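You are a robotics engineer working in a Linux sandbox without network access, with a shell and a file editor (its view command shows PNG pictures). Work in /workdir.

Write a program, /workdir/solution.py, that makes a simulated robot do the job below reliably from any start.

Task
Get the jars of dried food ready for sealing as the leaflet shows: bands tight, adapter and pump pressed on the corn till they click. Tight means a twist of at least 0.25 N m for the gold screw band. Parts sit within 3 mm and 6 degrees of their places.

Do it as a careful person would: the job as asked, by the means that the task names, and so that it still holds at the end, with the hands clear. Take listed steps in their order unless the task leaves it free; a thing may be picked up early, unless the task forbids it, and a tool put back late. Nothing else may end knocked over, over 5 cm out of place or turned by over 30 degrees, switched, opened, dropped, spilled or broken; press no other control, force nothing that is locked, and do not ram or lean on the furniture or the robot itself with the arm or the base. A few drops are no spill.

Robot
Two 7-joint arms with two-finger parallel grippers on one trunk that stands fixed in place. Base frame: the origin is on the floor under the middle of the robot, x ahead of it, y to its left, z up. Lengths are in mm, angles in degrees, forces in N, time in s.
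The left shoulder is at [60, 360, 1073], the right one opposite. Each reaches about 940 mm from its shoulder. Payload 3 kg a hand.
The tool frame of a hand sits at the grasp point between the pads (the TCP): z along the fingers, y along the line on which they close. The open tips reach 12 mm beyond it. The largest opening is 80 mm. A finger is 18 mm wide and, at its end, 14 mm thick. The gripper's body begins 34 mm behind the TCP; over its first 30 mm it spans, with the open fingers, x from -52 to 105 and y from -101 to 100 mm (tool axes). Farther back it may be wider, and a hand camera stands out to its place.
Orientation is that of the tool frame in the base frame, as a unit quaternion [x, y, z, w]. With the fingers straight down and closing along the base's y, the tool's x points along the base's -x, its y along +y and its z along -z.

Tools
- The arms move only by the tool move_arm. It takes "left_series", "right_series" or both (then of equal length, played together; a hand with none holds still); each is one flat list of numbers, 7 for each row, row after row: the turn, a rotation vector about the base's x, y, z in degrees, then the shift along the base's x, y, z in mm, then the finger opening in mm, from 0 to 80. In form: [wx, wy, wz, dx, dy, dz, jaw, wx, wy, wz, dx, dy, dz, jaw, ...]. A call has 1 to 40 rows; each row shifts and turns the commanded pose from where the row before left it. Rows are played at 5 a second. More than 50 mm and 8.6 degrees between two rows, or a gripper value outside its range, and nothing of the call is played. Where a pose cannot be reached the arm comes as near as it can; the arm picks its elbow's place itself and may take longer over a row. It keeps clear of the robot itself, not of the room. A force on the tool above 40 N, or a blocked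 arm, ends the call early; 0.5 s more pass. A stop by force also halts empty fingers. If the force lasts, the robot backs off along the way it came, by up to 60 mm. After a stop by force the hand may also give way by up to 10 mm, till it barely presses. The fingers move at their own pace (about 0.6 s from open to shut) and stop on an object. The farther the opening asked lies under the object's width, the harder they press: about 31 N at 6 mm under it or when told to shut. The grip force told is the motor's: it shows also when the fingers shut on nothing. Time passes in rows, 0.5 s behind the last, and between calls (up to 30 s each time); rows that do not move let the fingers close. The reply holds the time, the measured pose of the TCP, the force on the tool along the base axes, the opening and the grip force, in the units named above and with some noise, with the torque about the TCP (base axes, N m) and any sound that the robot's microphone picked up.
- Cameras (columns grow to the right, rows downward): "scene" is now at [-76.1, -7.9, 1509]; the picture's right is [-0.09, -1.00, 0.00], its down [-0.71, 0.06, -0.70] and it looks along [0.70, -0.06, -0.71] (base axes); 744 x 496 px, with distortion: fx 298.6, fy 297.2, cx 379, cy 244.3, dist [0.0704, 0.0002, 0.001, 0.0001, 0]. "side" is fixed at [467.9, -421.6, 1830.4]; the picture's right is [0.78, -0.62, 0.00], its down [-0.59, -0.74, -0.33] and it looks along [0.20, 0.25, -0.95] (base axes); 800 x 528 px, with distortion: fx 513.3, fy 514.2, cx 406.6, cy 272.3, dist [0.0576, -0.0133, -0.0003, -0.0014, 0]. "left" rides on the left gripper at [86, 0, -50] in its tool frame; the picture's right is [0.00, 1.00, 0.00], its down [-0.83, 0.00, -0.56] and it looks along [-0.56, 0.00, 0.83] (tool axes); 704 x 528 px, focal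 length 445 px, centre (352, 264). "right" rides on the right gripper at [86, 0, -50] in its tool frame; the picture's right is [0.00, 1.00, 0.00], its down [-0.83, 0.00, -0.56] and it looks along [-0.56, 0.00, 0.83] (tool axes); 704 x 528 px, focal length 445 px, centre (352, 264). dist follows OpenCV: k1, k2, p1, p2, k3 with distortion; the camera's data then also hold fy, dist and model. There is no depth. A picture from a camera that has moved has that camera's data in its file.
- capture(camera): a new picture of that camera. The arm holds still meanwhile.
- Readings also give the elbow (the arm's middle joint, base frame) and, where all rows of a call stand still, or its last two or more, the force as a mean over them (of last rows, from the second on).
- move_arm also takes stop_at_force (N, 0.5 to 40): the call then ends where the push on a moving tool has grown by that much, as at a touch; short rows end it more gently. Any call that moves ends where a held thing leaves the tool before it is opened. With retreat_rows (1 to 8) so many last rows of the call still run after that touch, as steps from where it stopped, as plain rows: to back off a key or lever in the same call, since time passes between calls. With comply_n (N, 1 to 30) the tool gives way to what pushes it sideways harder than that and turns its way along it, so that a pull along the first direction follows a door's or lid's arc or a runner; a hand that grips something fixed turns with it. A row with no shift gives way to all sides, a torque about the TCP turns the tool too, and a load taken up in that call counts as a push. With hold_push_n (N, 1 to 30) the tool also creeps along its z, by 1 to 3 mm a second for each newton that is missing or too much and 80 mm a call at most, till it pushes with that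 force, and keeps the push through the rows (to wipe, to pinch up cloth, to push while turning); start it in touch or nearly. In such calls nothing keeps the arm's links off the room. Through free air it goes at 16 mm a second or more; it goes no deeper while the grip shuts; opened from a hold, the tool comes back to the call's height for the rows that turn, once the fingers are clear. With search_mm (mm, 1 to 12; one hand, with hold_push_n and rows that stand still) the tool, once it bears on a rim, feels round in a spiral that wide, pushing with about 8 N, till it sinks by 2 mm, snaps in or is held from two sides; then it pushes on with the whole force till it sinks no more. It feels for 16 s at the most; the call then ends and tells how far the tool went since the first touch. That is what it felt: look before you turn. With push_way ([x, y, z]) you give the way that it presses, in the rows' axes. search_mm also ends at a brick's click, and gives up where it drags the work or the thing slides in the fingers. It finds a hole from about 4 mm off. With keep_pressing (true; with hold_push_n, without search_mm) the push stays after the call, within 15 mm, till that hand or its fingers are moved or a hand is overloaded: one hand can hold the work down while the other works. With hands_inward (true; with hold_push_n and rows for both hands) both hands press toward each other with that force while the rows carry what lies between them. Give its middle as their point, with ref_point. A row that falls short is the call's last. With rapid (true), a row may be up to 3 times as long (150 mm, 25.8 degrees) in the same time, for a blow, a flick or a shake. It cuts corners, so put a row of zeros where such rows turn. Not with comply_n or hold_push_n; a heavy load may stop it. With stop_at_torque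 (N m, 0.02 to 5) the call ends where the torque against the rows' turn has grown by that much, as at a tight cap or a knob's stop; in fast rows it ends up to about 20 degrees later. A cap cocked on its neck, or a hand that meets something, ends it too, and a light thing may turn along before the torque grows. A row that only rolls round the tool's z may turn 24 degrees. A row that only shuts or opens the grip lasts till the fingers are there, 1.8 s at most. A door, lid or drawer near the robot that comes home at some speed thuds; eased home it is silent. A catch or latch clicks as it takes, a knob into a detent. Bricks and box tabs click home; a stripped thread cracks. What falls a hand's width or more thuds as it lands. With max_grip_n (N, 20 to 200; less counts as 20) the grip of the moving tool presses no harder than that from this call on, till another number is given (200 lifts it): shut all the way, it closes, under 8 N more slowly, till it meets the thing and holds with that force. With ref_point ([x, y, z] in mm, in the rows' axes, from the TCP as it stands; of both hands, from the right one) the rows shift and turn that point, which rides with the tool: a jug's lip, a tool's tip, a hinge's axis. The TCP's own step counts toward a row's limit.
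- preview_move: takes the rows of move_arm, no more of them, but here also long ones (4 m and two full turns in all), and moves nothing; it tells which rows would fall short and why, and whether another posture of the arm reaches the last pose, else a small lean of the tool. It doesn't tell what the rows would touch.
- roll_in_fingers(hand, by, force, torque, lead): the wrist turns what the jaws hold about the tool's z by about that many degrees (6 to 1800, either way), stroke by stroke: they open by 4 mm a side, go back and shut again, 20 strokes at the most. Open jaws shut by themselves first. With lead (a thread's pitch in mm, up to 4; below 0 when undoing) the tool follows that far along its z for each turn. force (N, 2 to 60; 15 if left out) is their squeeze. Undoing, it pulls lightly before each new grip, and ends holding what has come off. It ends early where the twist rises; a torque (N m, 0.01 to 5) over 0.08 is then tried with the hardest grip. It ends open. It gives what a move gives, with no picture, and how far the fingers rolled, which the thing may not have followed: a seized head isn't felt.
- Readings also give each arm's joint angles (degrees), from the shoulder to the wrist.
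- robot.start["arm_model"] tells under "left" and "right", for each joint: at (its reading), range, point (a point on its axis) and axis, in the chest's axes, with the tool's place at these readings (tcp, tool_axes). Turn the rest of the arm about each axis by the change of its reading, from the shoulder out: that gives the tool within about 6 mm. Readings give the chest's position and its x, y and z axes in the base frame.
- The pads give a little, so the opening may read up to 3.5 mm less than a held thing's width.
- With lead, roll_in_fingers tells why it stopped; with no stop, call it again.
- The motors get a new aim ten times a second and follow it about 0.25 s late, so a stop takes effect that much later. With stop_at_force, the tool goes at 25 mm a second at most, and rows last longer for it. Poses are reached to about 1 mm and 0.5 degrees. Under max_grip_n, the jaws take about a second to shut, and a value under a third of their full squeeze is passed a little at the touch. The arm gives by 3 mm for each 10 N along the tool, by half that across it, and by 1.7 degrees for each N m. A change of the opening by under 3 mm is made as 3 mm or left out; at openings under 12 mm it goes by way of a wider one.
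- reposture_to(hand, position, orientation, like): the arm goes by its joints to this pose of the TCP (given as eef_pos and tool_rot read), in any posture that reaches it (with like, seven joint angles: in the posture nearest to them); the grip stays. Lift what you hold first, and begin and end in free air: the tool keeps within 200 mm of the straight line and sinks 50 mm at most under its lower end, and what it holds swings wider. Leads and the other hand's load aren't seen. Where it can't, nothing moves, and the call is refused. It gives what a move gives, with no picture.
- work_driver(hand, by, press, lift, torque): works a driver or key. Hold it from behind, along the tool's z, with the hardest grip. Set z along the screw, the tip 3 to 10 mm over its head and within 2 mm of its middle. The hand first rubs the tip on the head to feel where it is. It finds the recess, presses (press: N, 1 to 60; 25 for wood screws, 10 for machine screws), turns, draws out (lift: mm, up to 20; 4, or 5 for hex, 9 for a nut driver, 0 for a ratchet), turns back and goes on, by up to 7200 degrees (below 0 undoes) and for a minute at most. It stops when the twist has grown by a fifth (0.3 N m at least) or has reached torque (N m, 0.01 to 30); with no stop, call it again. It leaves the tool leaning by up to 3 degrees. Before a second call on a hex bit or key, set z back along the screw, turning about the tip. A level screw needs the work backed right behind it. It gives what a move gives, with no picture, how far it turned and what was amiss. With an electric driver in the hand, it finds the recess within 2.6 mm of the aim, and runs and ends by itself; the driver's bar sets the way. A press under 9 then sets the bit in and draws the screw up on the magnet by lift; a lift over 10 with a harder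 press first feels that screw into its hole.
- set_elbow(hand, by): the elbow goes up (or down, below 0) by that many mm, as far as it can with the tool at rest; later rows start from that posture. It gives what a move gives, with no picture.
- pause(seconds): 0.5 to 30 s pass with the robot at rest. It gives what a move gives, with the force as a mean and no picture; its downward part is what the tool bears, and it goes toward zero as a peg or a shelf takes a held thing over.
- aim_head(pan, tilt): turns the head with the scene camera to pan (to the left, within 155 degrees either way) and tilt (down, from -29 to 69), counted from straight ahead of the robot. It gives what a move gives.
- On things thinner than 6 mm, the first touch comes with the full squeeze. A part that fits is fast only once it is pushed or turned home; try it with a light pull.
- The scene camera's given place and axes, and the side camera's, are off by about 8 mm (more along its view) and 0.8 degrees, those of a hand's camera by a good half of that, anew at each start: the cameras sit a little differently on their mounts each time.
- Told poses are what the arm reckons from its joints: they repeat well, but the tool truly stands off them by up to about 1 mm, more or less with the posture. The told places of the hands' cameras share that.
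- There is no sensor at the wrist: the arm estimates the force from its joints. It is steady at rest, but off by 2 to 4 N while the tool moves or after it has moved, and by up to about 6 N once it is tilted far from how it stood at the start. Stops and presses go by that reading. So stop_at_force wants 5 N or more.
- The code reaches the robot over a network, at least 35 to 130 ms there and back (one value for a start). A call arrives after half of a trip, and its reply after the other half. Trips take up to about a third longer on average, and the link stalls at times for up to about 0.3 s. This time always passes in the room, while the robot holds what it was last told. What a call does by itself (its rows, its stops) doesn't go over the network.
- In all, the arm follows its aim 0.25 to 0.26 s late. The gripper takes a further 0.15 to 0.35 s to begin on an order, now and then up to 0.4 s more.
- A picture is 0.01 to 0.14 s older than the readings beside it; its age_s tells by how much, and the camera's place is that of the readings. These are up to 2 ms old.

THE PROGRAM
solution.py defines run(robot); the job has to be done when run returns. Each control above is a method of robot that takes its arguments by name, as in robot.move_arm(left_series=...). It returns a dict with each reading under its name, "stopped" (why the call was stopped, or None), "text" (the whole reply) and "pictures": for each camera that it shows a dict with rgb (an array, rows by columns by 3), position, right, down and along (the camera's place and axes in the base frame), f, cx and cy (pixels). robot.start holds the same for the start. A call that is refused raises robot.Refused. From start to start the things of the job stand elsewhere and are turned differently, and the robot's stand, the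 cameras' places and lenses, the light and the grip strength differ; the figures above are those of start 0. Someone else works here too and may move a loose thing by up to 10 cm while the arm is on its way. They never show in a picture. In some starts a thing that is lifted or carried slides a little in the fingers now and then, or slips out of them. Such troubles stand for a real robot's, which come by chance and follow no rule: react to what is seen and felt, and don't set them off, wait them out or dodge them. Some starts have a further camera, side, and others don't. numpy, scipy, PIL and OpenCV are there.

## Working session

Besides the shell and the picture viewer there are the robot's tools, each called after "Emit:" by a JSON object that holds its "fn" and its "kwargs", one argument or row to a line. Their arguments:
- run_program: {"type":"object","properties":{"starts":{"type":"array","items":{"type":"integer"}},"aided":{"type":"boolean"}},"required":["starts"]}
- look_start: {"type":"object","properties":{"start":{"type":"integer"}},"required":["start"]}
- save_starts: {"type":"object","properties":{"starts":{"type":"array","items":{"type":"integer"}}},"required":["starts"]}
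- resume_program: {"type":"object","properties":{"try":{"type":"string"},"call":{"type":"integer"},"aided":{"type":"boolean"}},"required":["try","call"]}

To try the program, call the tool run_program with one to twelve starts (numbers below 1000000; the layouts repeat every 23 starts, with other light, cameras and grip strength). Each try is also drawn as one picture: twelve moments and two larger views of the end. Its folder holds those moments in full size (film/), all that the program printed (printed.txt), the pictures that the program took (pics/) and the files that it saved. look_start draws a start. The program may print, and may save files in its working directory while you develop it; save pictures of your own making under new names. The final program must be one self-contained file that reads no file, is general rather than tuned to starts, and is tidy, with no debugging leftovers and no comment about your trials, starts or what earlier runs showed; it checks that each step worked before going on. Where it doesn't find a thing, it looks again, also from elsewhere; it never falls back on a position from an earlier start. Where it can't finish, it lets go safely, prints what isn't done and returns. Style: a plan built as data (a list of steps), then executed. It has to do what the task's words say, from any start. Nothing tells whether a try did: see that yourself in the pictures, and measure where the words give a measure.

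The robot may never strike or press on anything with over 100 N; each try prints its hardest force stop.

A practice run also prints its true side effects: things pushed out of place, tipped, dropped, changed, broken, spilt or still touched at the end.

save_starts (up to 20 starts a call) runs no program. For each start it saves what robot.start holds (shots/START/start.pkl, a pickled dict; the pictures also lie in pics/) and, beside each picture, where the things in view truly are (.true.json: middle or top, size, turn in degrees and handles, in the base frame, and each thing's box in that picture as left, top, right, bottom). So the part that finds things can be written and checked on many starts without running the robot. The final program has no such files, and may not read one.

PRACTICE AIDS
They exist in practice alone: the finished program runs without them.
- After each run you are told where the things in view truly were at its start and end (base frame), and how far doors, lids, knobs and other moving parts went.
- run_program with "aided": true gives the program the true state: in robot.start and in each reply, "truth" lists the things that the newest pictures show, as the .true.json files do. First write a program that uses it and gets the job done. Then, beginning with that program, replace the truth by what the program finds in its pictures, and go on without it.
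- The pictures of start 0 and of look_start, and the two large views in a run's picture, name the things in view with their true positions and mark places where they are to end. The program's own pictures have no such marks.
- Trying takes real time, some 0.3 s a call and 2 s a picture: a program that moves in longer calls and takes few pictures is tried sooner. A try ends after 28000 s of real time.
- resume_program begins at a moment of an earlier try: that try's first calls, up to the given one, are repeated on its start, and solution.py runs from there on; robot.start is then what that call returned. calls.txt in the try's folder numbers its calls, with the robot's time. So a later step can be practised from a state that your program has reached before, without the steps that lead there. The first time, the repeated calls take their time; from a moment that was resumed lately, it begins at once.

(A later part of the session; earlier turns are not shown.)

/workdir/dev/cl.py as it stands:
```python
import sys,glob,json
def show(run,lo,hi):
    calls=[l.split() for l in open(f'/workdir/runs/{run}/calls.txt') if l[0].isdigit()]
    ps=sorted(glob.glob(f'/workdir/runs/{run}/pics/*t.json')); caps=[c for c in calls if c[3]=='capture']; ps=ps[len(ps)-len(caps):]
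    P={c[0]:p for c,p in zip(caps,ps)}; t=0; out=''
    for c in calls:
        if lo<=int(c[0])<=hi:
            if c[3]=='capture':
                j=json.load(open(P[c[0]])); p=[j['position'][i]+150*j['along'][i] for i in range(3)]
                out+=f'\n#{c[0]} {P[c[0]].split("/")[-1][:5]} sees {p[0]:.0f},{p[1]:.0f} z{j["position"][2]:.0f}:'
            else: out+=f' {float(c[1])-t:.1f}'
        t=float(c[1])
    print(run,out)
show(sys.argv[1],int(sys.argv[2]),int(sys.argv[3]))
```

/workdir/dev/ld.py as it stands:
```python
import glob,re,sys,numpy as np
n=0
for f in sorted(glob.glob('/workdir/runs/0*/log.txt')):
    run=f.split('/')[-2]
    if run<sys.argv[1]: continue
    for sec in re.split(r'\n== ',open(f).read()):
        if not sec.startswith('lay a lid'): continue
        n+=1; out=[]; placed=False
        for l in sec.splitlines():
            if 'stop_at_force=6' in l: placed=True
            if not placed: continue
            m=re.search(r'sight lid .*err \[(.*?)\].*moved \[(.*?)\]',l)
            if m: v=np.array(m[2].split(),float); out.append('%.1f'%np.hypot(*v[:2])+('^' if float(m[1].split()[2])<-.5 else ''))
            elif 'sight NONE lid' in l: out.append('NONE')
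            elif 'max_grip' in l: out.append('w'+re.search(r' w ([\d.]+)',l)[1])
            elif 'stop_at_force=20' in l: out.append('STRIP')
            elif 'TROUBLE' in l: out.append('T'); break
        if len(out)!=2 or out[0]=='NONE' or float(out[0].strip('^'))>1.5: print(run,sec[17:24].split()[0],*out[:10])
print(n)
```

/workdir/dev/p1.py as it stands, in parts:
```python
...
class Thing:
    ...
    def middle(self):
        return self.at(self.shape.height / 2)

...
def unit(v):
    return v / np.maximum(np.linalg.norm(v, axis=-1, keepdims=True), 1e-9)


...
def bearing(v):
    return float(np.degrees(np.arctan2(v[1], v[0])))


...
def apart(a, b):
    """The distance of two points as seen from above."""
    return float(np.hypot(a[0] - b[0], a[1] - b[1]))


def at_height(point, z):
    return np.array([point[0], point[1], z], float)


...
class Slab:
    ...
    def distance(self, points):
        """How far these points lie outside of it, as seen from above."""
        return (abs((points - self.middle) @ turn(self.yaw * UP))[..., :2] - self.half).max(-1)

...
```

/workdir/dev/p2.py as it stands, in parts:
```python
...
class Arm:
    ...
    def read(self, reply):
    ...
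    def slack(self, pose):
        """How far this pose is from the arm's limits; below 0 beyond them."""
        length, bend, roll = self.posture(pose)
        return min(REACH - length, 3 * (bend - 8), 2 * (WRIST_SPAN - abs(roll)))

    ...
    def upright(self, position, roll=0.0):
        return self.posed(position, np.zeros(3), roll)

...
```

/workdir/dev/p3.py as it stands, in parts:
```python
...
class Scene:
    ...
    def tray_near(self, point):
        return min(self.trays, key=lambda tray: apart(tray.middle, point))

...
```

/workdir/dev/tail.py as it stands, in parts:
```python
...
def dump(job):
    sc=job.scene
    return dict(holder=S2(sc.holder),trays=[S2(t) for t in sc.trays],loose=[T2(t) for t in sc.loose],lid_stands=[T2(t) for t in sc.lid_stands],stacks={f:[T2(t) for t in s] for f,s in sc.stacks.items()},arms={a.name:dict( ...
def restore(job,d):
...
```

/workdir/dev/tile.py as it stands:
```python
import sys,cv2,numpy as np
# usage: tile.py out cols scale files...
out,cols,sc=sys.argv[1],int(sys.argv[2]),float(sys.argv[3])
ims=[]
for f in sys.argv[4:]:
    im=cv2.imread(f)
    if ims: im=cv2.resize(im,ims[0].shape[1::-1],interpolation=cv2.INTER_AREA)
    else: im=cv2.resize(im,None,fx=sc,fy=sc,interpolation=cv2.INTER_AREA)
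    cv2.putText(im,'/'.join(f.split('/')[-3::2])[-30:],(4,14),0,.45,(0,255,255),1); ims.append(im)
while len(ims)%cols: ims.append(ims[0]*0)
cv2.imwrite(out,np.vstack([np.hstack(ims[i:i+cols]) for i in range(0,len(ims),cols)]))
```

```bash
cd /workdir && python dev/dy.py 03 04 05 077 078 2>&1 | cut -c1-420; python dev/ld.py 046; cat > dev/t32.py <<'E'
import glob,re,numpy as np
D=[]
for f in sorted(glob.glob('/workdir/runs/0*/log.txt')):
    run=f.split('/')[-2]
    if run<'046': continue
    for sec in re.split(r'\n== ',open(f).read()):
        if not sec.startswith('lay a lid'): continue
        m=re.search(r'#\d+ \d+s (\w) move\d+ \[([^\]]*)\] F[^\n]*\n #\d+ LOOK \w+\n   load \[[^\]]*\] pitch \S+ lid \[([^\]]*)\] tilt (\S+)@.*?stop_at_force=6 \[([^\]]*)\] F \[([^\]]*)\]([^\n]*)',sec,re.S)
        if not m: continue
        v=lambda i:np.array(m[i].split(),float)
        D.append((v(5)[2]-(v(2)[2]-v(3)[2])-857.2,float(m[4]),m[1]=='l','TOUCH' in m[7],v(6)[2]))
D=np.array(D,float); print(len(D)); print(np.percentile(D[:,0],[0,2,10,50,90,98,100]),np.percentile(D[:,1],[50,90,98,100]),D[:,2].mean(),D[:,3].mean()); print(np.percentile(D[D[:,2]>0,0],[0,10,50,90,100]))
E
python dev/t32.py
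```

```text
adapterP20 12 rms 1.2 yaw>1: 0 2.3,y-1,j1:056_54#375
adapterP20 adapterP25 57 rms 1.3 yaw>1: 1 4.1,y0,j-1:048_32#406 3.0,y-1,j1:043_20#381 2.2,y0,j1:037_8#363 2.2,y1,j0:041_13#427 2.2,y1,j-1:056_49#400 0.1,y-2,j3:048_31#367
bandP12 17 rms 2.2 yaw>1: 1 6.3,y1,j-13:035_1#653 4.2,y0,j-20:035_1#608 2.4,y0,j-8:035_1#644 1.0,y-2,j-20:035_1#635
bandP12S 1 rms 2.1 yaw>1: 0
bandP18 18 rms 1.4 yaw>1: 0 3.1,y1,j-9:035_1#785 2.9,y0,j-19:035_1#438
bandP2 7 rms 0.8 yaw>1: 0
bandP20 bandP25 1 rms 0.0 yaw>1: 0
bandP24 258 rms 1.0 yaw>1: 0 2.9,y-1,j-5:034_4#569 2.9,y1,j-50:034_4#649 2.8,y0,j-19:037_20#404 2.6,y1,j-47:034_4#579 2.3,y0,j-16:043_21#349 2.3,y-1,j-18:043_20#334
bandP24 bandP24S 1 rms 0.0 yaw>1: 0
bandP24S 7 rms 0.9 yaw>1: 0
bandP6 6 rms 2.0 yaw>1: 0 2.8,y0,j-18:035_1#731 2.7,y0,j-20:035_1#696 2.3,y-1,j-12:035_1#662
bandP6S 3 rms 2.2 yaw>1: 0 2.3,y0,j-2:035_1#679 2.2,y0,j0:035_1#687
bandP8 222 rms 0.9 yaw>1: 1 2.2,y0,j-3:041_11#285 1.0,y-2,j0:077_49#342
bandT 136 rms 1.0 yaw>1: 6 5.1,y2,j-1:037_2#339 3.0,y1,j0:037_8#293 2.2,y2,j-1:033_4#280 2.2,y0,j0:037_9#386 2.2,y-1,j0:037_4#348 2.2,y1,j-1:037_2#265 1.4,y2,j-2:037_20#474 1.4,y-2,j1:033_10#323 1.0,y2,j0:033_8#349 1.0,y2,j-1:037_20#378
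lidT 277 rms 0.7 yaw>1: 0 6.7,y0,j0:049_43#200 2.3,y-1,j1:049_43#174 2.2,y-1,j1:049_45#193 2.2,y0,j1:049_30#207 2.2,y0,j0:049_45#102
none 18128 rms 0.2 yaw>1: 2 11.9,y1,j-31:049_32#290 5.6,y-9,j24:044_19#333 4.4,y0,j24:044_8#413 4.2,y0,j1:078_32#338 4.1,y-1,j24:044_19#205 4.1,y1,j-41:049_32#273 3.5,y0,j24:044_8#342 3.4,y3,j24:044_8#355 3.4,y-1,j24:044_19#534 3.2,y0,j23:044_8#125 3.1,y-1,j25:044_8#203 3.1,y0,j24:044_8#229 3.0,y-1,j-11:048_45#309 3.0,y0,j24:044_8#177
pumpP12 3 rms 0.0 yaw>1: 0
pumpP20 36 rms 0.9 yaw>1: 0
pumpP20 pumpP25 21 rms 0.8 yaw>1: 0
pumpT 33 rms 0.0 yaw>1: 0
pumpT pumpP12 14 rms 0.0 yaw>1: 0
pumpT pumpP20 3 rms 1.0 yaw>1: 0
pumpT pumpP20 pumpP25 5 rms 0.9 yaw>1: 0
046_start25 corn 3.6 3.6 w66.1 w66.1 1.4
048_start33 carrots 2.3 2.0 w66.2 w66.2 0.6
048_start45 beets 4.9^ 5.0^ w69.4 w69.4 T
049_start30 corn 0.1 0.2 0.4 w66.1 w66.1 1.2 1.0 0.4 w66.1 w66.1
049_start32 corn 2.0 2.0 1.9 0.2 w66.3 w66.3 1.2 1.3 1.2 0.1
049_start43 corn 0.6 0.5 0.3 w66.2 w66.2 0.5 0.5 0.2 w65.9 w65.9
049_start45 corn 1.2 1.2 0.6 w66.2 w66.2 2.8^ 2.8^ 0.8^ w66.2 w66.2
050_start30 peas 1.7
050_start30 corn 1.2
050_start30 carrots 0.6
050_start30 beets 0.6
050_start34 peas 0.4
050_start34 corn 0.6
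050_start34 carrots 0.5
050_start34 beets 0.3
050_start36 peas 0.1
050_start36 corn 0.1
050_start36 carrots 0.2
050_start36 beets 0.6
050_start37 peas 0.6
050_start37 corn 0.5
050_start37 carrots 0.7
050_start37 beets 0.5
050_start38 peas 0.7
050_start38 corn 0.5
050_start38 carrots 1.2
050_start38 beets 0.1
050_start39 peas 0.3
050_start39 corn 0.4
050_start39 carrots 0.4
050_start39 beets 0.4
050_start42 peas 0.4
050_start42 corn 0.5
050_start42 carrots 0.4
050_start42 beets 0.3
050_start45 peas 0.6
050_start45 corn 0.5
050_start45 carrots 0.5
050_start45 beets 0.1
056_start40 peas 0.7
056_start40 corn 0.7
056_start40 carrots 0.4
056_start40 beets 0.8
056_start41 peas 0.3
056_start41 corn 0.7
056_start41 carrots 0.3
056_start41 beets 0.5
056_start49 peas 0.1
056_start49 corn 0.8
056_start49 carrots 0.6
056_start49 beets 0.1
056_start50 peas 0.9
056_start50 corn 1.0
056_start50 carrots 0.7
056_start50 beets 0.4
056_start53 peas 0.1
056_start53 corn 0.3
056_start53 carrots 0.2
056_start53 beets 0.6
056_start54 peas 0.4
056_start54 corn 1.1
056_start54 carrots 1.2
056_start54 beets 0.8
056_start65 peas 0.5
056_start65 corn 0.5
056_start65 carrots 0.5
056_start65 beets 0.9
056_start66 peas 0.9
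056_start66 corn 0.5
056_start66 carrots 0.3
056_start66 beets 0.1
063_start0 peas 0.9
063_start0 carrots 0.5
063_start0 beets 0.0
063_start125 peas 0.4
063_start125 carrots 0.4
063_start125 beets 0.6
063_start127 peas 0.7
063_start127 carrots 0.9
063_start127 beets 0.8
063_start5 peas 0.3
063_start5 carrots 0.5
063_start5 beets 0.1
066_start0 peas 0.4
066_start0 carrots 0.2
066_start0 beets 0.4
066_start12 peas 0.3
066_start12 carrots 0.3
066_start12 beets 0.4
066_start125 peas 0.4
066_start125 carrots 0.3
066_start125 beets 0.4
066_start127 peas 0.5
066_start127 carrots 1.1
066_start127 beets 0.4
067_start13 corn 0.1
067_start131 corn 0.7
067_start20 corn 0.6
067_start31 corn 0.6
067_start32 corn 0.5
067_start40 corn 0.7
067_start49 corn 1.0
067_start54 corn 0.2
068_start131 corn 0.9
068_start20 corn 0.4
068_start32 corn 0.8
068_start49 corn 1.0
069_start13 corn 3.1 3.0 0.2 w66.3 w66.3 2.8 2.7 0.4 w66.0 w66.0
069_start131 corn 0.4
069_start20 corn 0.3
069_start21 corn 0.8
069_start30 corn 0.1
069_start32 corn NONE STRIP 8.6^ 8.6^ 8.5^ 3.6 w66.3 w66.3 0.2
069_start49 corn 4.9^ 4.7^ 1.1^ w66.0 w66.0 0.1
069_start54 corn 0.8
072_start20 corn 0.7
072_start32 corn 0.2
072_start49 corn 0.4
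072_start54 corn 0.1
073_start13 corn 0.8
073_start131 corn 1.1
073_start20 corn 0.5
073_start32 corn 0.2
073_start49 corn 0.7
073_start54 corn 0.3
074_start20 corn 0.2
074_start32 corn 3.3 3.3 0.3 w65.8 w65.8 0.2
074_start49 corn 0.7
074_start54 corn 0.9
075_start20 corn 5.4^ 5.4^ 2.1^ w66.3 w66.3 0.6
075_start32 corn 0.4
075_start54 corn 0.9
076_start13 corn 0.9
076_start131 corn 0.1
076_start21 corn 0.0
076_start49 corn 0.7
077_start125 peas 1.0
077_start125 corn 0.7
077_start125 carrots 1.0
077_start125 beets 0.3
077_start127 peas 0.1
077_start127 corn 0.3
077_start127 carrots 0.2
077_start127 beets 0.4
077_start13 peas 0.5
077_start13 corn 0.3
077_start13 carrots 0.4
077_start13 beets 0.5
077_start131 peas 0.4
077_start131 corn 0.9
077_start131 carrots 0.4
077_start131 beets 0.6
077_start20 peas 0.5
077_start20 corn 0.6
077_start20 carrots 0.4
077_start20 beets 0.6
077_start32 peas 0.6
077_start32 corn 0.6
077_start32 carrots 0.3
077_start32 beets 0.4
077_start35 peas 0.2
077_start35 corn 0.1
077_start35 carrots 0.7
077_start35 beets 0.5
077_start46 peas 0.3
077_start46 corn 0.7
077_start46 carrots 0.6
077_start46 beets 1.0
077_start49 peas 0.5
077_start49 corn 0.7
077_start49 carrots 0.8
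077_start49 beets 0.5
077_start54 peas 0.4
077_start54 corn 0.8
077_start54 carrots 0.4
077_start54 beets 0.5
078_start20 peas 0.7
078_start20 corn 0.8
078_start20 carrots 0.5
078_start20 beets 0.3
078_start32 peas 0.8
078_start32 corn 0.3
078_start32 carrots 0.4
078_start32 beets 0.1
078_start46 peas 0.4
078_start46 corn 0.4
078_start46 carrots 0.1
078_start46 beets 1.1
078_start54 peas 0.6
078_start54 corn 0.4
078_start54 carrots 0.7
078_start54 beets 1.0
241
241
[-0.6  -0.42 -0.2   0.2   0.6   4.34  5.1 ] [0.5 1.  1.4 2.2] 0.008298755186721992 0.8257261410788381
[-0.1  -0.07  0.05  0.17  0.2 ]
```

```bash
cd /workdir && grep -B3 "TROUBLE.*slipped" runs/0[3-7]*/log.txt | grep -v "^--" | sed 's/runs\///; s/\/log.txt//' | cut -c1-170 | grep -v "sight\|LOOK" | awk '/TROUBLE/{print p2; print p1; print $0} {p2=p1; p1=$0}' | sed 's/F \[.*\] Tz [-0-9.]*//; s/j3.*ey [-0-9]*//' | cut -c1-130 | head -90; grep -l slipped runs/05[127]*/printed.txt runs/079*/printed.txt | xargs grep -H slipped | cut -c6-120
```

```text
037_start20- #516 953s r move2 max_grip_n=200 [ 749.  -339.   793.2]  w 33.0  
037_start20- #517 955s r move11 [ 749.2 -338.9  885.8]  w 0.0  row 3 (right): the held thing left the tool; t
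037_start20:   !! TROUBLE the adapter slipped out of the fingers
037_start20- #543 1018s r move2 max_grip_n=200 [ 748.6 -340.4  792.6]  w 32.6  
037_start20- #544 1020s r move11 [ 748.7 -340.   902.2]  w 0.0  row 4 (right): the held thing left the tool; t
037_start20:   !! TROUBLE the adapter slipped out of the fingers
037_start20- #570 1083s r move2 max_grip_n=200 [ 749.2 -339.2  792.8]  w 32.6  
037_start20- #571 1084s r move11 [ 749.3 -338.7  918.7]  w 0.0  row 4 (right): the held thing left the tool; t
037_start20:   !! TROUBLE the adapter slipped out of the fingers
041_start15- #61 159s l move2 max_grip_n=200 [569.9 263.4 841.3]  w 65.7  
041_start15- #62 160s l move14 [573.  252.1 954.7]  w 15.6  row 5 (left): the held thing left the tool; th
041_start15:   !! TROUBLE the peas slipped out of the fingers
042_start19- #460 952s l move2 max_grip_n=200 [875.4 253.6 767. ]  w 39.1  
042_start19- #461 953s l move27 [875.  254.4 883.8]  w 0.0  row 4 (left): the held thing left the tool; th
042_start19:   !! TROUBLE the pump slipped out of the fingers
042_start19- #498 1055s l move2 max_grip_n=200 [712.1 203.  766.2]  w 39.4  
042_start19- #499 1056s l move30 [712.5 203.4 872.5]  w 0.0  row 4 (left): the held thing left the tool; th
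042_start19:   !! TROUBLE the pump slipped out of the fingers
044_start19- #61 153s l move2 max_grip_n=200 [747.4 232.9 841.9]  w 65.3  
044_start19- #62 155s l move31 [747.5 233.2 952.4]  w 1.0  row 4 (left): the held thing left the tool; th
044_start19:   !! TROUBLE the beets slipped out of the fingers
048_start43- #400 794s r move2 max_grip_n=200 [ 749.3 -339.4  793.2]  w 33.0  
048_start43- #401 795s r move11 [ 748.5 -339.9  893.6]  w 0.0  row 4 (right): the held thing left the tool; t
048_start43:   !! TROUBLE the adapter slipped out of the fingers
050_start36- #74 186s l move2 max_grip_n=200 [640.2  85.3 842.5]  w 65.3  
050_start36- #75 188s l move13 [638.1  59.  969. ]  w 0.0  row 5 (left): the held thing left the tool; th heard: thud
050_start36:   !! TROUBLE the corn slipped out of the fingers
050_start36- #154 399s l move2 max_grip_n=200 [746.9 184.5 840.5]  w 65.1  
050_start36- #155 401s l move31 [747.3 184.3 958.7]  w 0.0  row 4 (left): the held thing left the tool; th
050_start36:   !! TROUBLE the beets slipped out of the fingers
050_start36- #464 1038s l move2 max_grip_n=200 [894.3 124.7 832.4]  w 39.4  
050_start36- #465 1040s l move20 [894.4 125.2 935.9]  w 0.0  row 4 (left): the held thing left the tool; th
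050_start36:   !! TROUBLE the pump slipped out of the fingers
050_start42- #370 761s l move2 max_grip_n=200 [671.7 210.9 766.1]  w 39.6  
050_start42- #371 762s l move36 [671.3 210.1 871. ]  w 0.0  row 4 (left): the held thing left the tool; th
050_start42:   !! TROUBLE the pump slipped out of the fingers
056_start49- #74 173s l move2 max_grip_n=200 [590.3  34.4 842.1]  w 65.5  
056_start49- #75 174s l move30 [589.8  34.9 947.8]  w 17.4  row 4 (left): the held thing left the tool; th
056_start49:   !! TROUBLE the corn slipped out of the fingers
074_start49- #115 245s r move2 max_grip_n=200 [ 800.6 -391.8  790.9]  w 32.8  
074_start49- #116 246s r move14 [ 787.6 -379.2  925.1]  w 0.0  row 5 (right): the held thing left the tool; t
074_start49:   !! TROUBLE the adapter slipped out of the fingers
078_start20- #86 224s l move2 max_grip_n=200 [569.9 146.7 841.9]  w 65.6  
078_start20- #87 226s l move21 [570.7 139.3 954.8]  w 15.6  row 5 (left): the held thing left the tool; th
078_start20:   !! TROUBLE the peas slipped out of the fingers
051_start108/printed.txt:press the pump into the adapter: the pump slipped out of the fingers
051_start110/printed.txt:lay a lid on the corn: the lid slipped out of the fingers
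052_start114/printed.txt:stand the carrots in the holder: the carrots slipped out of the fingers
057_start124/printed.txt:stand the carrots in the holder: the carrots slipped out of the fingers
057_start126/printed.txt:stand the corn in the holder: the corn slipped out of the fingers
079_start136/printed.txt:press the pump into the adapter: the pump slipped out of the fingers
079_start139/printed.txt:lay a lid on the carrots: the lid slipped out of the fingers
079_start140/printed.txt:lay an absorber on the corn: the absorber slipped out of the fingers
079_start140/printed.txt:press the adapter on the corn: the adapter slipped out of the fingers
079_start144/printed.txt:lay a lid on the carrots: the lid slipped out of the fingers
079_start145/printed.txt:stand the corn in the holder: the corn slipped out of the fingers
079_start146/printed.txt:stand the corn in the holder: the corn slipped out of the fingers
```

```bash
cd /workdir && cat runs/079_start144/printed.txt | head; python dev/cl.py 079_start144 195 275
```

```text
lay a lid on the carrots: the lid slipped out of the fingers
Not to be seen: lid
lay a lid on the beets: no lid is to be seen
Not to be seen: lid
lay a lid on the beets: no lid is to be seen
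Not to be seen: lid
lay a lid on the beets: no lid is to be seen
Not to be seen: lid
lay a lid on the beets: no lid is to be seen
Not to be seen: lid
079_start144  1.8 0.7 0.8 1.0 2.0
#200 233_r sees 743,-92 z984: 4.1
#202 235_r sees 645,-327 z882: 3.6 1.8 0.9 3.9
#207 241_r sees 638,34 z980: 1.9 1.4 1.6 1.3
#212 246_r sees 631,29 z979: 3.9
#214 248_r sees 646,-228 z882: 3.6 1.8 1.0 2.6
#219 254_r sees 632,-80 z980: 1.8 1.7 1.2 1.4
#224 259_r sees 625,-88 z979: 3.7
#226 261_r sees 540,-327 z882: 3.7 1.8 0.9 4.0 1.2 1.8
#233 269_r sees 709,-67 z1134: 4.9 4.6
#236 272_l sees 723,157 z1105: 4.1
#238 274_l sees 630,274 z1104: 4.0
#240 276_l sees 755,359 z1104: 2.0
#242 278_l sees 621,298 z1113: 10.7 4.6
#245 282_r sees 734,-219 z1105: 4.0
#247 284_r sees 627,-328 z1107: 4.0
#249 286_r sees 744,-424 z1106: 2.0
#251 288_r sees 621,-360 z1116: 13.5 4.6
#254 292_l sees 724,157 z1104: 4.0
#256 294_l sees 628,274 z1104: 4.0
#258 296_l sees 753,359 z1104: 2.0
#260 298_l sees 620,298 z1114: 2.2
#262 300_l sees 620,104 z1113: 3.3
#264 302_l sees 860,69 z1113: 3.8
#266 304_l sees 829,369 z1112: 2.4
#268 306_l sees 600,410 z1114: 16.0 4.6
#271 310_r sees 733,-220 z1106: 4.0
#273 312_r sees 628,-329 z1106: 4.1
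#275 314_r sees 745,-422 z1106:
```

```bash
cd /workdir && python dev/cl.py 079_start139 190 290 | grep -B3 -A1 "z11[0-9][0-9]" | head -8; ls runs/051_start110/ ; awk '$1>=185 && $1<=240 {printf "%s:%.1f%s ", $1, $2-t, substr($4,1,1)} {t=$2}' runs/051_start110/calls.txt; echo; python dev/cl.py 079_start140 80 200 | grep -B2 "z113[0-9]" | head; P=runs/079_start144/pics; python dev/tile.py dev/a.png 2 0.9 $P/261_right.png $P/269_right.png $P/300_left.png $P/302_left.png
```

```text
#224 258_r sees 592,-208 z980: 1.9 1.7 1.4 1.4
#229 264_r sees 585,-215 z980: 4.2
#231 266_r sees 677,-376 z881: 3.7 2.0 1.0 1.9 1.4 2.4
#238 273_r sees 660,-190 z1134: 5.4 4.8
#241 277_l sees 708,36 z1104: 4.1
#243 279_l sees 635,169 z1104: 4.0
#245 281_l sees 773,230 z1104: 2.0
#247 283_l sees 632,172 z1113: 10.7 4.6
calls.txt
film.png
printed.txt
solution.py
185:1.3m 186:0.8m 187:0.9m 188:1.9m 189:0.1c 190:3.8m 191:0.0c 192:3.6m 193:1.8m 194:0.9m 195:3.8m 196:0.1c 197:1.8m 198:1.6m 199:1.3m 200:1.4m 201:0.0c 202:4.4m 203:0.0c 204:3.7m 205:2.0m 206:0.9m 207:3.3m 208:1.3m 209:3.4m 210:0.1c 211:5.2m 212:4.8m 213:0.1c 214:4.0m 215:0.0c 216:4.0m 217:0.0c 218:2.0m 219:0.0c 220:10.7m 221:4.6m 222:0.0c 223:4.0m 224:0.0c 225:4.0m 226:0.1c 227:1.9m 228:0.1c 229:12.2m 230:4.7m 231:0.1c 232:3.9m 233:0.1c 234:4.0m 235:0.0c 236:2.1m 237:0.1c 238:2.5m 239:0.0c 240:4.2m 
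#138 166_l sees 593,-11 z982: 5.7
#140 168_l sees 769,354 z880: 3.6 1.8 0.9 2.9 1.4 3.1 4.5
#148 177_r sees 674,-101 z1134: 5.1 4.6
```

View /workdir/dev/a.png

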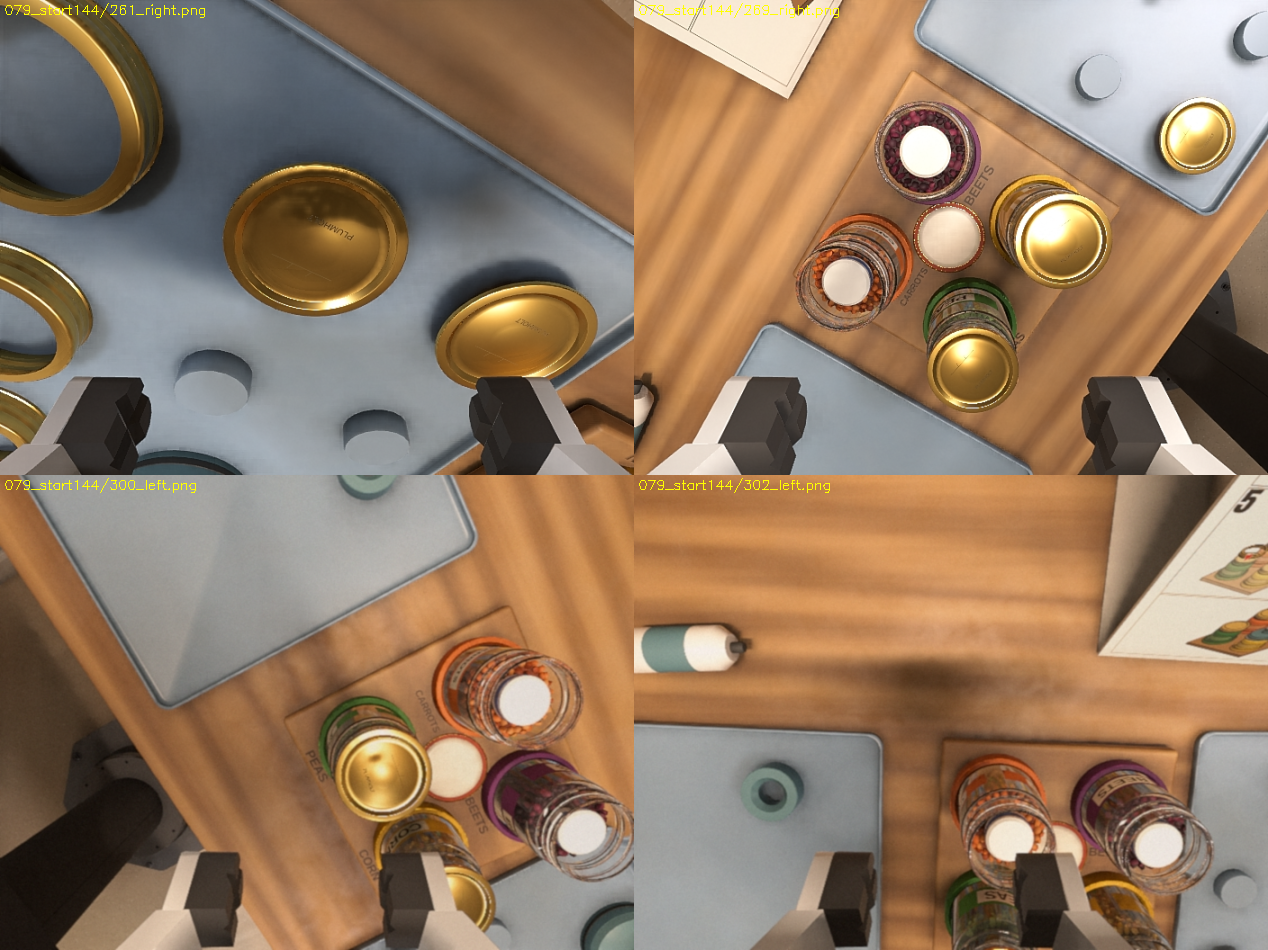

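```bash
cd /workdir; for r in 077_start20 077_start54 056_start50 056_start40 056_start41 050_start42 043_start21; do echo "--- $r"; sed -n '/== press the pump/,$p' runs/$r/log.txt | grep -E "grasp [0-9]|survey left|survey right.*pump|TROUBLE|load|max_grip" | grep -v "^ *survey left False *$" | cut -c1-150 | head -16; done
```

```text
--- 077_start20
   grasp 101 ('left', array([586. , 135. , 764.6]), 'lean 45 roll 95')
   grasp 102 ('right', array([ 726. , -375. ,  764.6]), 'lean 35 roll -101')
   survey left False stan1.1 pump1.0[944.6 234.6 760.2]@-91
   grasp 101 ('left', array([506.9, 134. , 764.6]), 'lean 45 roll 98')
   grasp 102 ('right', array([ 726. , -375. ,  764.6]), 'lean 35 roll -101')
   survey left False pump1.0[911.3 235.7 760.2]@-91 stan1.1
   grasp 101 ('left', array([508.9, 134. , 764.6]), 'lean 45 roll 98')
   grasp 102 ('right', array([ 726. , -375. ,  764.6]), 'lean 35 roll -101')
   survey left False pump1.1[884.6 235.6 760.2]@-91 stan1.1
   grasp 101 ('left', array([508.9, 134. , 764.6]), 'lean 45 roll 98')
   grasp 41 ('left', array([884.6, 235.6, 760.2]), 'lean 20 roll -35')
   grasp 102 ('right', array([ 726. , -375. ,  764.6]), 'lean 35 roll -101')
 #462 1000s l move2 max_grip_n=200 [880.  206.8 766.7] F [ 1 -1  2] Tz 0.10 w 38.8 j3 7 ey 313 
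 #463 1002s l move2 max_grip_n=200 [880.1 206.8 766.7] F [ 1 -1  2] Tz 0.08 w 38.8 j3 7 ey 313 
   grasp 101 ('left', array([508.9, 134. , 764.6]), 'lean 45 roll 98')
 #471 1023s l move2 max_grip_n=200 [537.1 151.2 766.3] F [ 0 -1  1] Tz -0.13 w 39.4 j3 1 ey 299 
--- 077_start54
   grasp 100 ('left', array([586. , 234.6, 764.6]), 'lean 45 roll 85')
   grasp 102 ('right', array([ 706. , -275.4,  764.6]), 'lean 35 roll -110')
   survey left False stan1.1 pump1.1[927.4 238.1 760.2]@86
   grasp 100 ('left', array([514. , 240. , 764.6]), 'lean 35 roll 31')
   grasp 102 ('right', array([ 706. , -275.4,  764.6]), 'lean 35 roll -110')
   survey left False stan1.1 pump1.1[906.7 240.1 760.2]@86
   grasp 100 ('left', array([514. , 240. , 764.6]), 'lean 35 roll 31')
   grasp 49 ('left', array([906.7, 240.1, 760.2]), 'lean 20 roll 137')
   grasp 102 ('right', array([ 706. , -275.4,  764.6]), 'lean 35 roll -110')
 #437 886s l move2 max_grip_n=200 [905.  270.7 768.8] F [0 1 0] Tz 0.00 w 38.9 j3 -9 ey 312 
 #438 887s l move2 max_grip_n=200 [905.  270.7 768.8] F [0 1 0] Tz 0.01 w 38.9 j3 -9 ey 312 
   grasp 100 ('left', array([514. , 240. , 764.6]), 'lean 35 roll 31')
 #446 908s l move2 max_grip_n=200 [544.3 226.3 767.1] F [0 1 1] Tz 0.05 w 39.5 j3 6 ey 296 
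 #447 909s l move2 max_grip_n=200 [544.3 226.3 767.1] F [0 1 1] Tz 0.05 w 39.5 j3 6 ey 296 
   load [2.2 0.6 3.2] pitch -53.9 pump [624.4 -80.3 950.1] tilt 1.1@106 e1.05 c0.53 
   survey left False stan1.2
--- 056_start50
   grasp 98 ('left', array([636. , 236.1, 764.6]), 'lean 35 roll 85')
   grasp 104 ('right', array([ 768.5, -278.1,  764.6]), 'lean 35 roll 37')
   survey left False stan1.2 pump1.1[954.7 312.8 760.2]@88
   grasp 98 ('left', array([558. , 236.1, 764.6]), 'lean 35 roll 87')
   grasp 104 ('right', array([ 768.5, -278.1,  764.6]), 'lean 35 roll 37')
   survey left False stan1.2 pump1.1[936.3 313.5 760.2]@88
   grasp 98 ('left', array([558. , 236.1, 764.6]), 'lean 35 roll 87')
   grasp 104 ('right', array([ 768.5, -278.1,  764.6]), 'lean 35 roll 37')
   survey left False stan1.2 pump1.1[917.6 314.1 760.2]@88
   grasp 98 ('left', array([558. , 236.1, 764.6]), 'lean 35 roll 87')
   grasp 104 ('right', array([ 768.5, -278.1,  764.6]), 'lean 35 roll 37')
   survey left False stan1.2 pump1.1[899.1 314.8 760.2]@88
   grasp 98 ('left', array([558. , 236.1, 764.6]), 'lean 35 roll 87')
   grasp 48 ('left', array([899.1, 314.8, 760.2]), 'lean 20 roll -46')
   grasp 104 ('right', array([ 768.5, -278.1,  764.6]), 'lean 35 roll 37')
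 #428 941s l move2 max_grip_n=200 [898.  346.5 766.3] F [0 0 1] Tz -0.22 w 39.2 j3 3 ey 360 
--- 056_start40
   grasp 98 ('left', array([636. , 183.4, 764.6]), 'lean 35 roll 90')
   grasp 104 ('right', array([ 789.3, -316.5,  764.6]), 'lean 35 roll 70')
   survey left False stan1.2 pump1.1[932.7 212.3 760.2]@97
   grasp 98 ('left', array([556. , 183.4, 764.6]), 'lean 35 roll 35')
   grasp 104 ('right', array([ 789.3, -316.5,  764.6]), 'lean 35 roll 70')
   survey left False stan1.2 pump1.1[911.3 210.  760.2]@97
   grasp 98 ('left', array([556. , 183.4, 764.6]), 'lean 35 roll 35')
   grasp 104 ('right', array([ 789.3, -316.5,  764.6]), 'lean 35 roll 70')
   survey left False stan1.2 pump1.1[895.2 208.1 760.2]@97
   grasp 98 ('left', array([556. , 183.4, 764.6]), 'lean 35 roll 35')
   grasp 59 ('left', array([895.2, 208.1, 760.2]), 'lean 20 roll -30')
   grasp 104 ('right', array([ 789.3, -316.5,  764.6]), 'lean 35 roll 70')
 #435 938s l move2 max_grip_n=200 [887.3 240.9 766.6] F [1 2 2] Tz -0.04 w 39.1 j3 9 ey 326 
 #436 939s l move2 max_grip_n=200 [887.3 240.9 766.6] F [1 2 2] Tz -0.03 w 39.1 j3 9 ey 326 
   grasp 98 ('left', array([556. , 183.4, 764.6]), 'lean 35 roll 35')
 #444 965s l move2 max_grip_n=200 [583.9 170.1 766.6] F [-2  4  2] Tz 0.17 w 39.4 j3 12 ey 287 
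--- 056_start41
   grasp 102 ('left', array([695.7, 173.4, 764.6]), 'lean 45 roll 151')
   grasp 104 ('right', array([ 824. , -325.3,  764.6]), 'lean 35 roll -166')
   survey left False stan1.2 pump1.1[929.5 278.1 760.2]@-80
   grasp 102 ('left', array([623.9, 173.7, 764.6]), 'lean 35 roll 62')
   grasp 104 ('right', array([ 824. , -325.3,  764.6]), 'lean 35 roll -166')
   survey left False stan1.2 pump1.1[912.3 274.8 760.2]@-80
   grasp 102 ('left', array([623.9, 173.7, 764.6]), 'lean 35 roll 62')
   grasp 100 ('left', array([912.3, 274.8, 760.2]), 'lean 20 roll -31')
   grasp 104 ('right', array([ 824. , -325.3,  764.6]), 'lean 35 roll -166')
 #426 896s l move2 max_grip_n=200 [905.6 295.1 767.1] F [ 0 -2  0] Tz -0.10 w 39.0 j3 9 ey 344 
 #427 897s l move2 max_grip_n=200 [905.6 295.1 767.1] F [ 0 -2  0] Tz -0.10 w 39.0 j3 9 ey 344 
   grasp 102 ('left', array([623.9, 173.7, 764.6]), 'lean 35 roll 62')
 #435 917s l move2 max_grip_n=200 [659.1 173.9 767. ] F [ 1 -2  2] Tz -0.19 w 39.0 j3 8 ey 298 
 #436 918s l move2 max_grip_n=200 [659.1 173.9 767. ] F [ 1 -2  2] Tz -0.20 w 39.0 j3 8 ey 298 
   load [2.3 0.2 2.1] pitch -53.7 pump [ 638.6 -136.6  950.5] tilt 1.5@86 e1.12 c0.61 
   survey left False stan1.2
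--- 050_start42
   grasp 104 ('left', array([686. , 183.5, 764.6]), 'lean 46 roll 182')
   grasp 51 ('left', array([843. , 243.4, 764.6]), 'lean 15 roll -110')
   grasp 103 ('right', array([ 824. , -326.5,  764.6]), 'lean 36 roll 68')
 #360 732s l move2 max_grip_n=200 [874.7 257.4 767.8] F [-1 -2  2] Tz 0.21 w 39.3 j3 11 ey 339 
 #361 733s l move2 max_grip_n=200 [874.7 257.4 767.8] F [-1 -2  2] Tz 0.21 w 39.3 j3 11 ey 339 
   grasp 104 ('left', array([686. , 183.5, 764.6]), 'lean 46 roll 182')
 #369 760s l move2 max_grip_n=200 [671.7 210.9 766.1] F [2 2 3] Tz -0.13 w 39.6 j3 -1 ey 316 
 #370 761s l move2 max_grip_n=200 [671.7 210.9 766.1] F [2 2 2] Tz -0.13 w 39.6 j3 -1 ey 316 
   !! TROUBLE the pump slipped out of the fingers
   survey left False stan1.2 pump1.1[605.  166.6 764.6]@99
   grasp 119 ('left', array([605. , 166.6, 764.6]), 'lean 36 roll 164')
 #398 845s l move2 max_grip_n=200 [601.3 200.5 767.2] F [2 2 2] Tz 0.07 w 39.3 j3 5 ey 332 
 #399 846s l move2 max_grip_n=200 [601.3 200.5 767.2] F [2 2 2] Tz 0.07 w 39.3 j3 5 ey 332 
   load [3.1 0.3 2.9] pitch -54.4 pump [ 658.5 -135.7  949.5] tilt 0.7@100 e1.16 c0.75 
--- 043_start21
   grasp 101 ('left', array([636. , 135.1, 764.6]), 'lean 45 roll 93')
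   grasp 103 ('right', array([ 772.2, -372.2,  764.6]), 'lean 35 roll -133')
   survey left False stan1.2 pump1.1[947.8 279.2 760.2]@-88
   grasp 101 ('left', array([636. , 135.1, 764.6]), 'lean 45 roll 93')
   grasp 103 ('right', array([ 772.2, -372.2,  764.6]), 'lean 35 roll -133')
   survey left False stan1.2 pump1.2[942.  278.9 760.2]@-88
   grasp 101 ('left', array([636. , 135.1, 764.6]), 'lean 45 roll 93')
   grasp 103 ('right', array([ 772.2, -372.2,  764.6]), 'lean 35 roll -133')
   survey left False stan1.2 pump1.1[894.  276.9 760.2]@-88
   grasp 101 ('left', array([636. , 135.1, 764.6]), 'lean 45 roll 93')
   grasp 103 ('right', array([ 772.2, -372.2,  764.6]), 'lean 35 roll -133')
   survey left False stan1.2 pump1.2[860.3 276.7 760.2]@-88
   grasp 100 ('left', array([623.8, 127. , 764.6]), 'lean 45 roll 94')
   grasp 123 ('left', array([860.3, 276.7, 760.2]), 'lean 10 roll -35')
   grasp 103 ('right', array([ 772.2, -372.2,  764.6]), 'lean 35 roll -133')
 #428 913s l move2 max_grip_n=200 [859.4 249.2 770. ] F [0 1 2] Tz -0.05 w 39.0 j3 -13 ey 290 
```

```bash
cd /workdir && cat > dev/t33.py <<'E'
exec(open('/workdir/dev/lk.py').read())
seen={}
for f in sorted(glob.glob('/workdir/runs/0[4-7]*/steps.jsonl')):
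    run=f.split('/')[-2]; lay=int(run.split('start')[1])%23
    S=[json.loads(l) for l in open(f)]
    s=[d for d in S if d['title'].startswith('press the pump')]
    if s and len(s[0]['state']['trays'])==2 and len(s[0]['state']['stacks']['peas'])>3: seen[lay]=(run,s[0]['state'])
pickle.dump(seen,open('/workdir/dev/pumps.pkl','wb'))
for lay,(run,st) in sorted(seen.items()):
    job=Job(_r); restore(job,st); sc=job.scene
    p=[t for t in sc.loose if t.kind=='pump'][0]; arm=min(job.arms,key=lambda a:apart(a.shoulder,p.foot)); tray=sc.tray_near(arm.shoulder)
    way=unit(np.cross(p.axis,UP)); way*=np.sign(way@(arm.shoulder-p.foot))
    print(lay,run,p.middle,'up' if p.axis[2]>.5 else 'way %.0f'%bearing(way),'cos %.2f'%(way@unit(at_height(arm.shoulder-p.middle,0))),'slack %.0f'%arm.slack(arm.upright(p.middle)),'tray gap %.0f'%tray.distance(p.middle),tray.middle[:2])
E
python dev/t33.py
```

```text
0 078_start46 [836.7 250.9 764.6] way -174 cos 0.97 slack 8 tray gap -23 [694.  183.3]
1 046_start24 [818.8 154.  764.6] way -175 cos 0.94 slack 6 tray gap -43 [696.  135.3]
2 046_start25 [825.7 244.  764.6] way -152 cos 0.81 slack 18 tray gap -34 [694.  234.7]
3 077_start49 [807.9 133.  764.6] way 83 cos 0.18 slack 11 tray gap -52 [694.  135.4]
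4 056_start50 [954.7 313.1 760.2] way 178 cos 1.00 slack -103 tray gap 93 [696.  286.1]
5 046_start28 [857.  334.9 764.6] way 92 cos 0.07 slack -5 tray gap -53 [744.  336.2]
6 048_start29 [886.5 302.4 760.2] way -178 cos 0.99 slack -36 tray gap 72 [648.  294.3]
7 056_start53 [691.8 249.4 764.6] way 180 cos 0.99 slack 70 tray gap -105 [750.  301.5]
8 078_start54 [927.7 238.8 760.2] way 176 cos 1.00 slack -83 tray gap 116 [646.  284.8]
9 078_start32 [845.7 366.  764.6] way -175 cos 1.00 slack 7 tray gap -26 [706.  340.6]
10 077_start125 [901.1 108.3 798.4] up cos 0.71 slack -81 tray gap -10 [744.  143.2]
11 050_start34 [849.5 356.6 798.4] up cos 0.32 slack 7 tray gap -10 [694.  235.1]
12 077_start35 [897.5 311.5 760.2] way 178 cos 1.00 slack -46 tray gap 34 [696.  237.8]
13 077_start13 [897.4 122.1 798.4] up cos 0.74 slack -73 tray gap -13 [744. 185.]
14 050_start37 [853.7 214.6 798.4] up cos 0.87 slack -10 tray gap -22 [710.  239.7]
15 050_start38 [879.  248.6 760.2] way 176 cos 1.00 slack -34 tray gap 19 [694.  234.3]
16 077_start131 [874.8 167.2 764.6] way 174 cos 0.99 slack -44 tray gap -40 [750.  146.1]
17 056_start40 [933.6 211.9 760.2] way -173 cos 0.96 slack -93 tray gap 72 [696.  233.4]
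18 056_start41 [929.7 277.6 760.2] way -170 cos 0.96 slack -81 tray gap 25 [744.  234.7]
19 056_start65 [840.3 245.7 764.6] way 107 cos 0.42 slack 4 tray gap -70 [744.  234.9]
20 078_start20 [945.2 235.8 760.2] way 179 cos 0.99 slack -101 tray gap 133 [646.  184.6]
21 048_start44 [950.9 279.3 760.2] way -179 cos 0.99 slack -101 tray gap 91 [694. 185.]
22 050_start45 [890.3 190.  764.6] way 179 cos 0.98 slack -54 tray gap -20 [744.  136.3]
```

```bash
cd /workdir && for r in 077_start20 077_start54 078_start20 056_start50 056_start40 056_start41; do echo "--- $r"; sed -n '/== press the pump/,$p' runs/$r/log.txt | grep -E "hold_push_n=12|tray \[|== push" | awk '/hold_push|==/{print; n=1; next} n&&/tray/{print; n=0}' | cut -c1-120 | sed 's/Tz.*//'; done
```

```text
--- 077_start20
 #420 861s l move20 hold_push_n=12 [568.2 184.3 756.4] F [ 6  0 11] 
   tray [566. 185. 751.] 1 0.71
== push the trays back (call 506)
 #510 1123s l move20 hold_push_n=12 [645.  184.9 756.5] F [-6  0 14] 
   tray [644.  182.7 751. ] 1 0.89
--- 077_start54
 #408 789s l move20 hold_push_n=12 [569.5 284.6 756.5] F [ 6  0 11] 
   tray [574. 290. 751.] 0 0.65
== push the trays back (call 459)
 #465 945s l move18 hold_push_n=12 [646.  283.7 756.7] F [-4  1 13] 
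   tray [646. 284. 751.] 0 0.92
--- 078_start20
 #466 978s l move20 hold_push_n=12 [566.7 184.2 756.5] F [ 4 -2 10] 
   tray [566.  184.6 751. ] 0 0.72
== push the trays back (call 555)
 #559 1251s l move20 hold_push_n=12 [645.  184.1 756.3] F [-4  0 13] 
   tray [644.  182.6 751. ] 0 0.92
--- 056_start50
 #374 763s l move20 hold_push_n=12 [618.4 286.3 756.7] F [ 6 -1 10] 
   tray [618.  286.1 751. ] 0 0.65
== push the trays back (call 447)
 #451 997s l move19 hold_push_n=12 [695.2 285.6 756.7] F [-5 -1 14] 
   tray [694.  284.1 751. ] 0 0.93
--- 056_start40
 #394 804s l move20 hold_push_n=12 [618.3 233.3 756.2] F [ 5  3 10] 
   tray [616.  233.4 751. ] 0 0.63
== push the trays back (call 454)
 #460 997s l move20 hold_push_n=12 [695.  232.8 756.1] F [-4  1 12] 
   tray [692.  231.4 751. ] 0 0.93
--- 056_start41
 #398 808s l move20 hold_push_n=12 [665.9 235.1 756. ] F [ 4 -2 12] 
   tray [670.  236.7 751. ] 14 0.64
== push the trays back (call 445)
 #451 949s l move18 hold_push_n=12 [742.1 235.8 755.9] F [-7 -1 12] 
   tray [736.  232.7 751. ] 11 0.89
```

```bash
cd /workdir && cat dev/x14.py; cat dev/x9.py | head -40; cat dev/ed.py
```

```text
OUT=open('exp.jsonl','w')
def note(food):
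    c=SPY.r.capture(camera='right'); T=c.get('truth') or []; p=c['pictures']['right']
    j=[t for t in T if t['name'].endswith('dried '+food)][0]; o=[t for t in T if 'absorber' in t['name'] and apart(t['centre'],j['centre'])<35]; l=[t for t in T if 'lid' in t['name'] and apart(t['centre'],j['centre'])<35]
    return dict(jar=j['centre'],yaw=j.get('yaw'),tilt=j.get('tilt'),ab=o[0]['centre'] if o else None,aby=o[0].get('yaw') if o else None,lid=l and l[0]['centre'],jb=j.get('box'),abb=o and o[0].get('box'),lb=l and l[0].get('box'),cam=[p[k] for k in ('position','right','down','along')])
def experiment(job,food):
    rng=np.random.default_rng(); R={}
    def rec(look=True):
        o=SPY.last; R['ph'].append(dict(F=o['right_contact_force'],T=o['right_wrist_torque'],p=o['right_eef_pos'],q=o['right_tool_rot'],w=o['right_gripper_width'],t=note(food) if look else None))
    arm,pose=job.bring('adapter',food); arm.probe(pose.shifted(16*UP),2.5,1.8); arm.let_go(52); rest=pose.shifted(12*UP)
    for k in range(32):
        mode=k%4; drop=(4,2,1,-1.5)[mode]; d=np.append(rng.normal(0,.6,2),0); R=dict(mode=mode,d=d,ph=[])
        arm.move(rest); arm.set_jaws(0,max_grip_n=200); rec(); here=arm.aim
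        arm.move(here.shifted(6*UP),stride=3); arm.move(here.shifted(6*UP+d)); rec()
        if R['ph'][-1]['t']['jar'][2]>809: print('jar lifted',k); arm.move(here); arm.let_go(52); break
        arm.feel(8,here.shifted(drop*UP+d)); rec(); arm.let_go(52); rec()
        print(json.dumps(R,default=lambda x:np.asarray(x).tolist()),file=OUT,flush=True)
    arm.release(52)
PLAN[5:]=[s for s in PLAN[5:-2] if 'corn' in s.title]+[Step('cycles',experiment,('corn',))]
ATTEMPTS=3

ATTEMPTS=2
def note(food):
    T=SPY.r.capture(camera='right').get('truth') or []
    j=[t for t in T if t['name'].endswith('dried '+food)][0]
    o={t['name'].split()[-1][:3]:np.subtract(t['centre'],j['centre']) for t in T if t is not j and apart(t['centre'],j['centre'])<35}
    return complex(*o['abs'][:2]),o.get('lid')
def experiment(job):
    food='corn'; probe=Arm.probe; S={'e':None,'n':0}; rng=np.random.default_rng()
    def pr(a,goal,*r):
        S['n']+=1
        if S['e'] is not None: goal=goal.shifted(S['e']); S['e']=None
        probe(a,goal,*r)
    Arm.probe=pr; last=note(food)[0]
    for d in (3,5,5,6,8,15):
        S['e']=d*heading(rng.uniform(0,360)); S['n']=0; log('TRIAL',d)
        try: job.lay_lid(food); t=''
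        except Trouble as e: t=str(e)
        b,lid=note(food); print(d,'n%d'%S['n'],t,'lid',None if lid is None else '%.0f'%np.hypot(*lid[:2]),'a%.0f'%abs(b-last),end=' | '); last=b
    Arm.probe=probe
def traced(job):
    play=Arm.play; S={'l':note('corn')[0]}
    def pl(a,poses,**k):
        r=play(a,poses,**k)
        if apart(a.pose.position,job.scene.seat('corn').foot)<10:
            b=note('corn')[0]; print('%s%.0f:%.0f'%('P' if 'hold_push_n' in k else 'z',a.pose.position[2],abs(b-S['l'])),end=' '); S['l']=b
        return r
    Arm.play=pl; job.press_on('adapter','corn'); Arm.play=play
PLAN[5:]=[s for s in PLAN[5:13] if 'corn' in s.title]+[Step('lay a lid on the corn',experiment),Step('press the adapter',traced)]
def sub(f,a,b,count=1):
    f='/workdir/dev/'+f; p=open(f).read(); assert a in p,(f,a[:60]); open(f,'w').write(p.replace(a,b) if count==0 else p.replace(a,b,count))
def between(f,a,z,b):
    """replaces from a up to (not including) z"""
    f='/workdir/dev/'+f; p=open(f).read(); i=p.index(a); j=p.index(z,i+1) if z else len(p); open(f,'w').write(p[:i]+b+p[j:])
```

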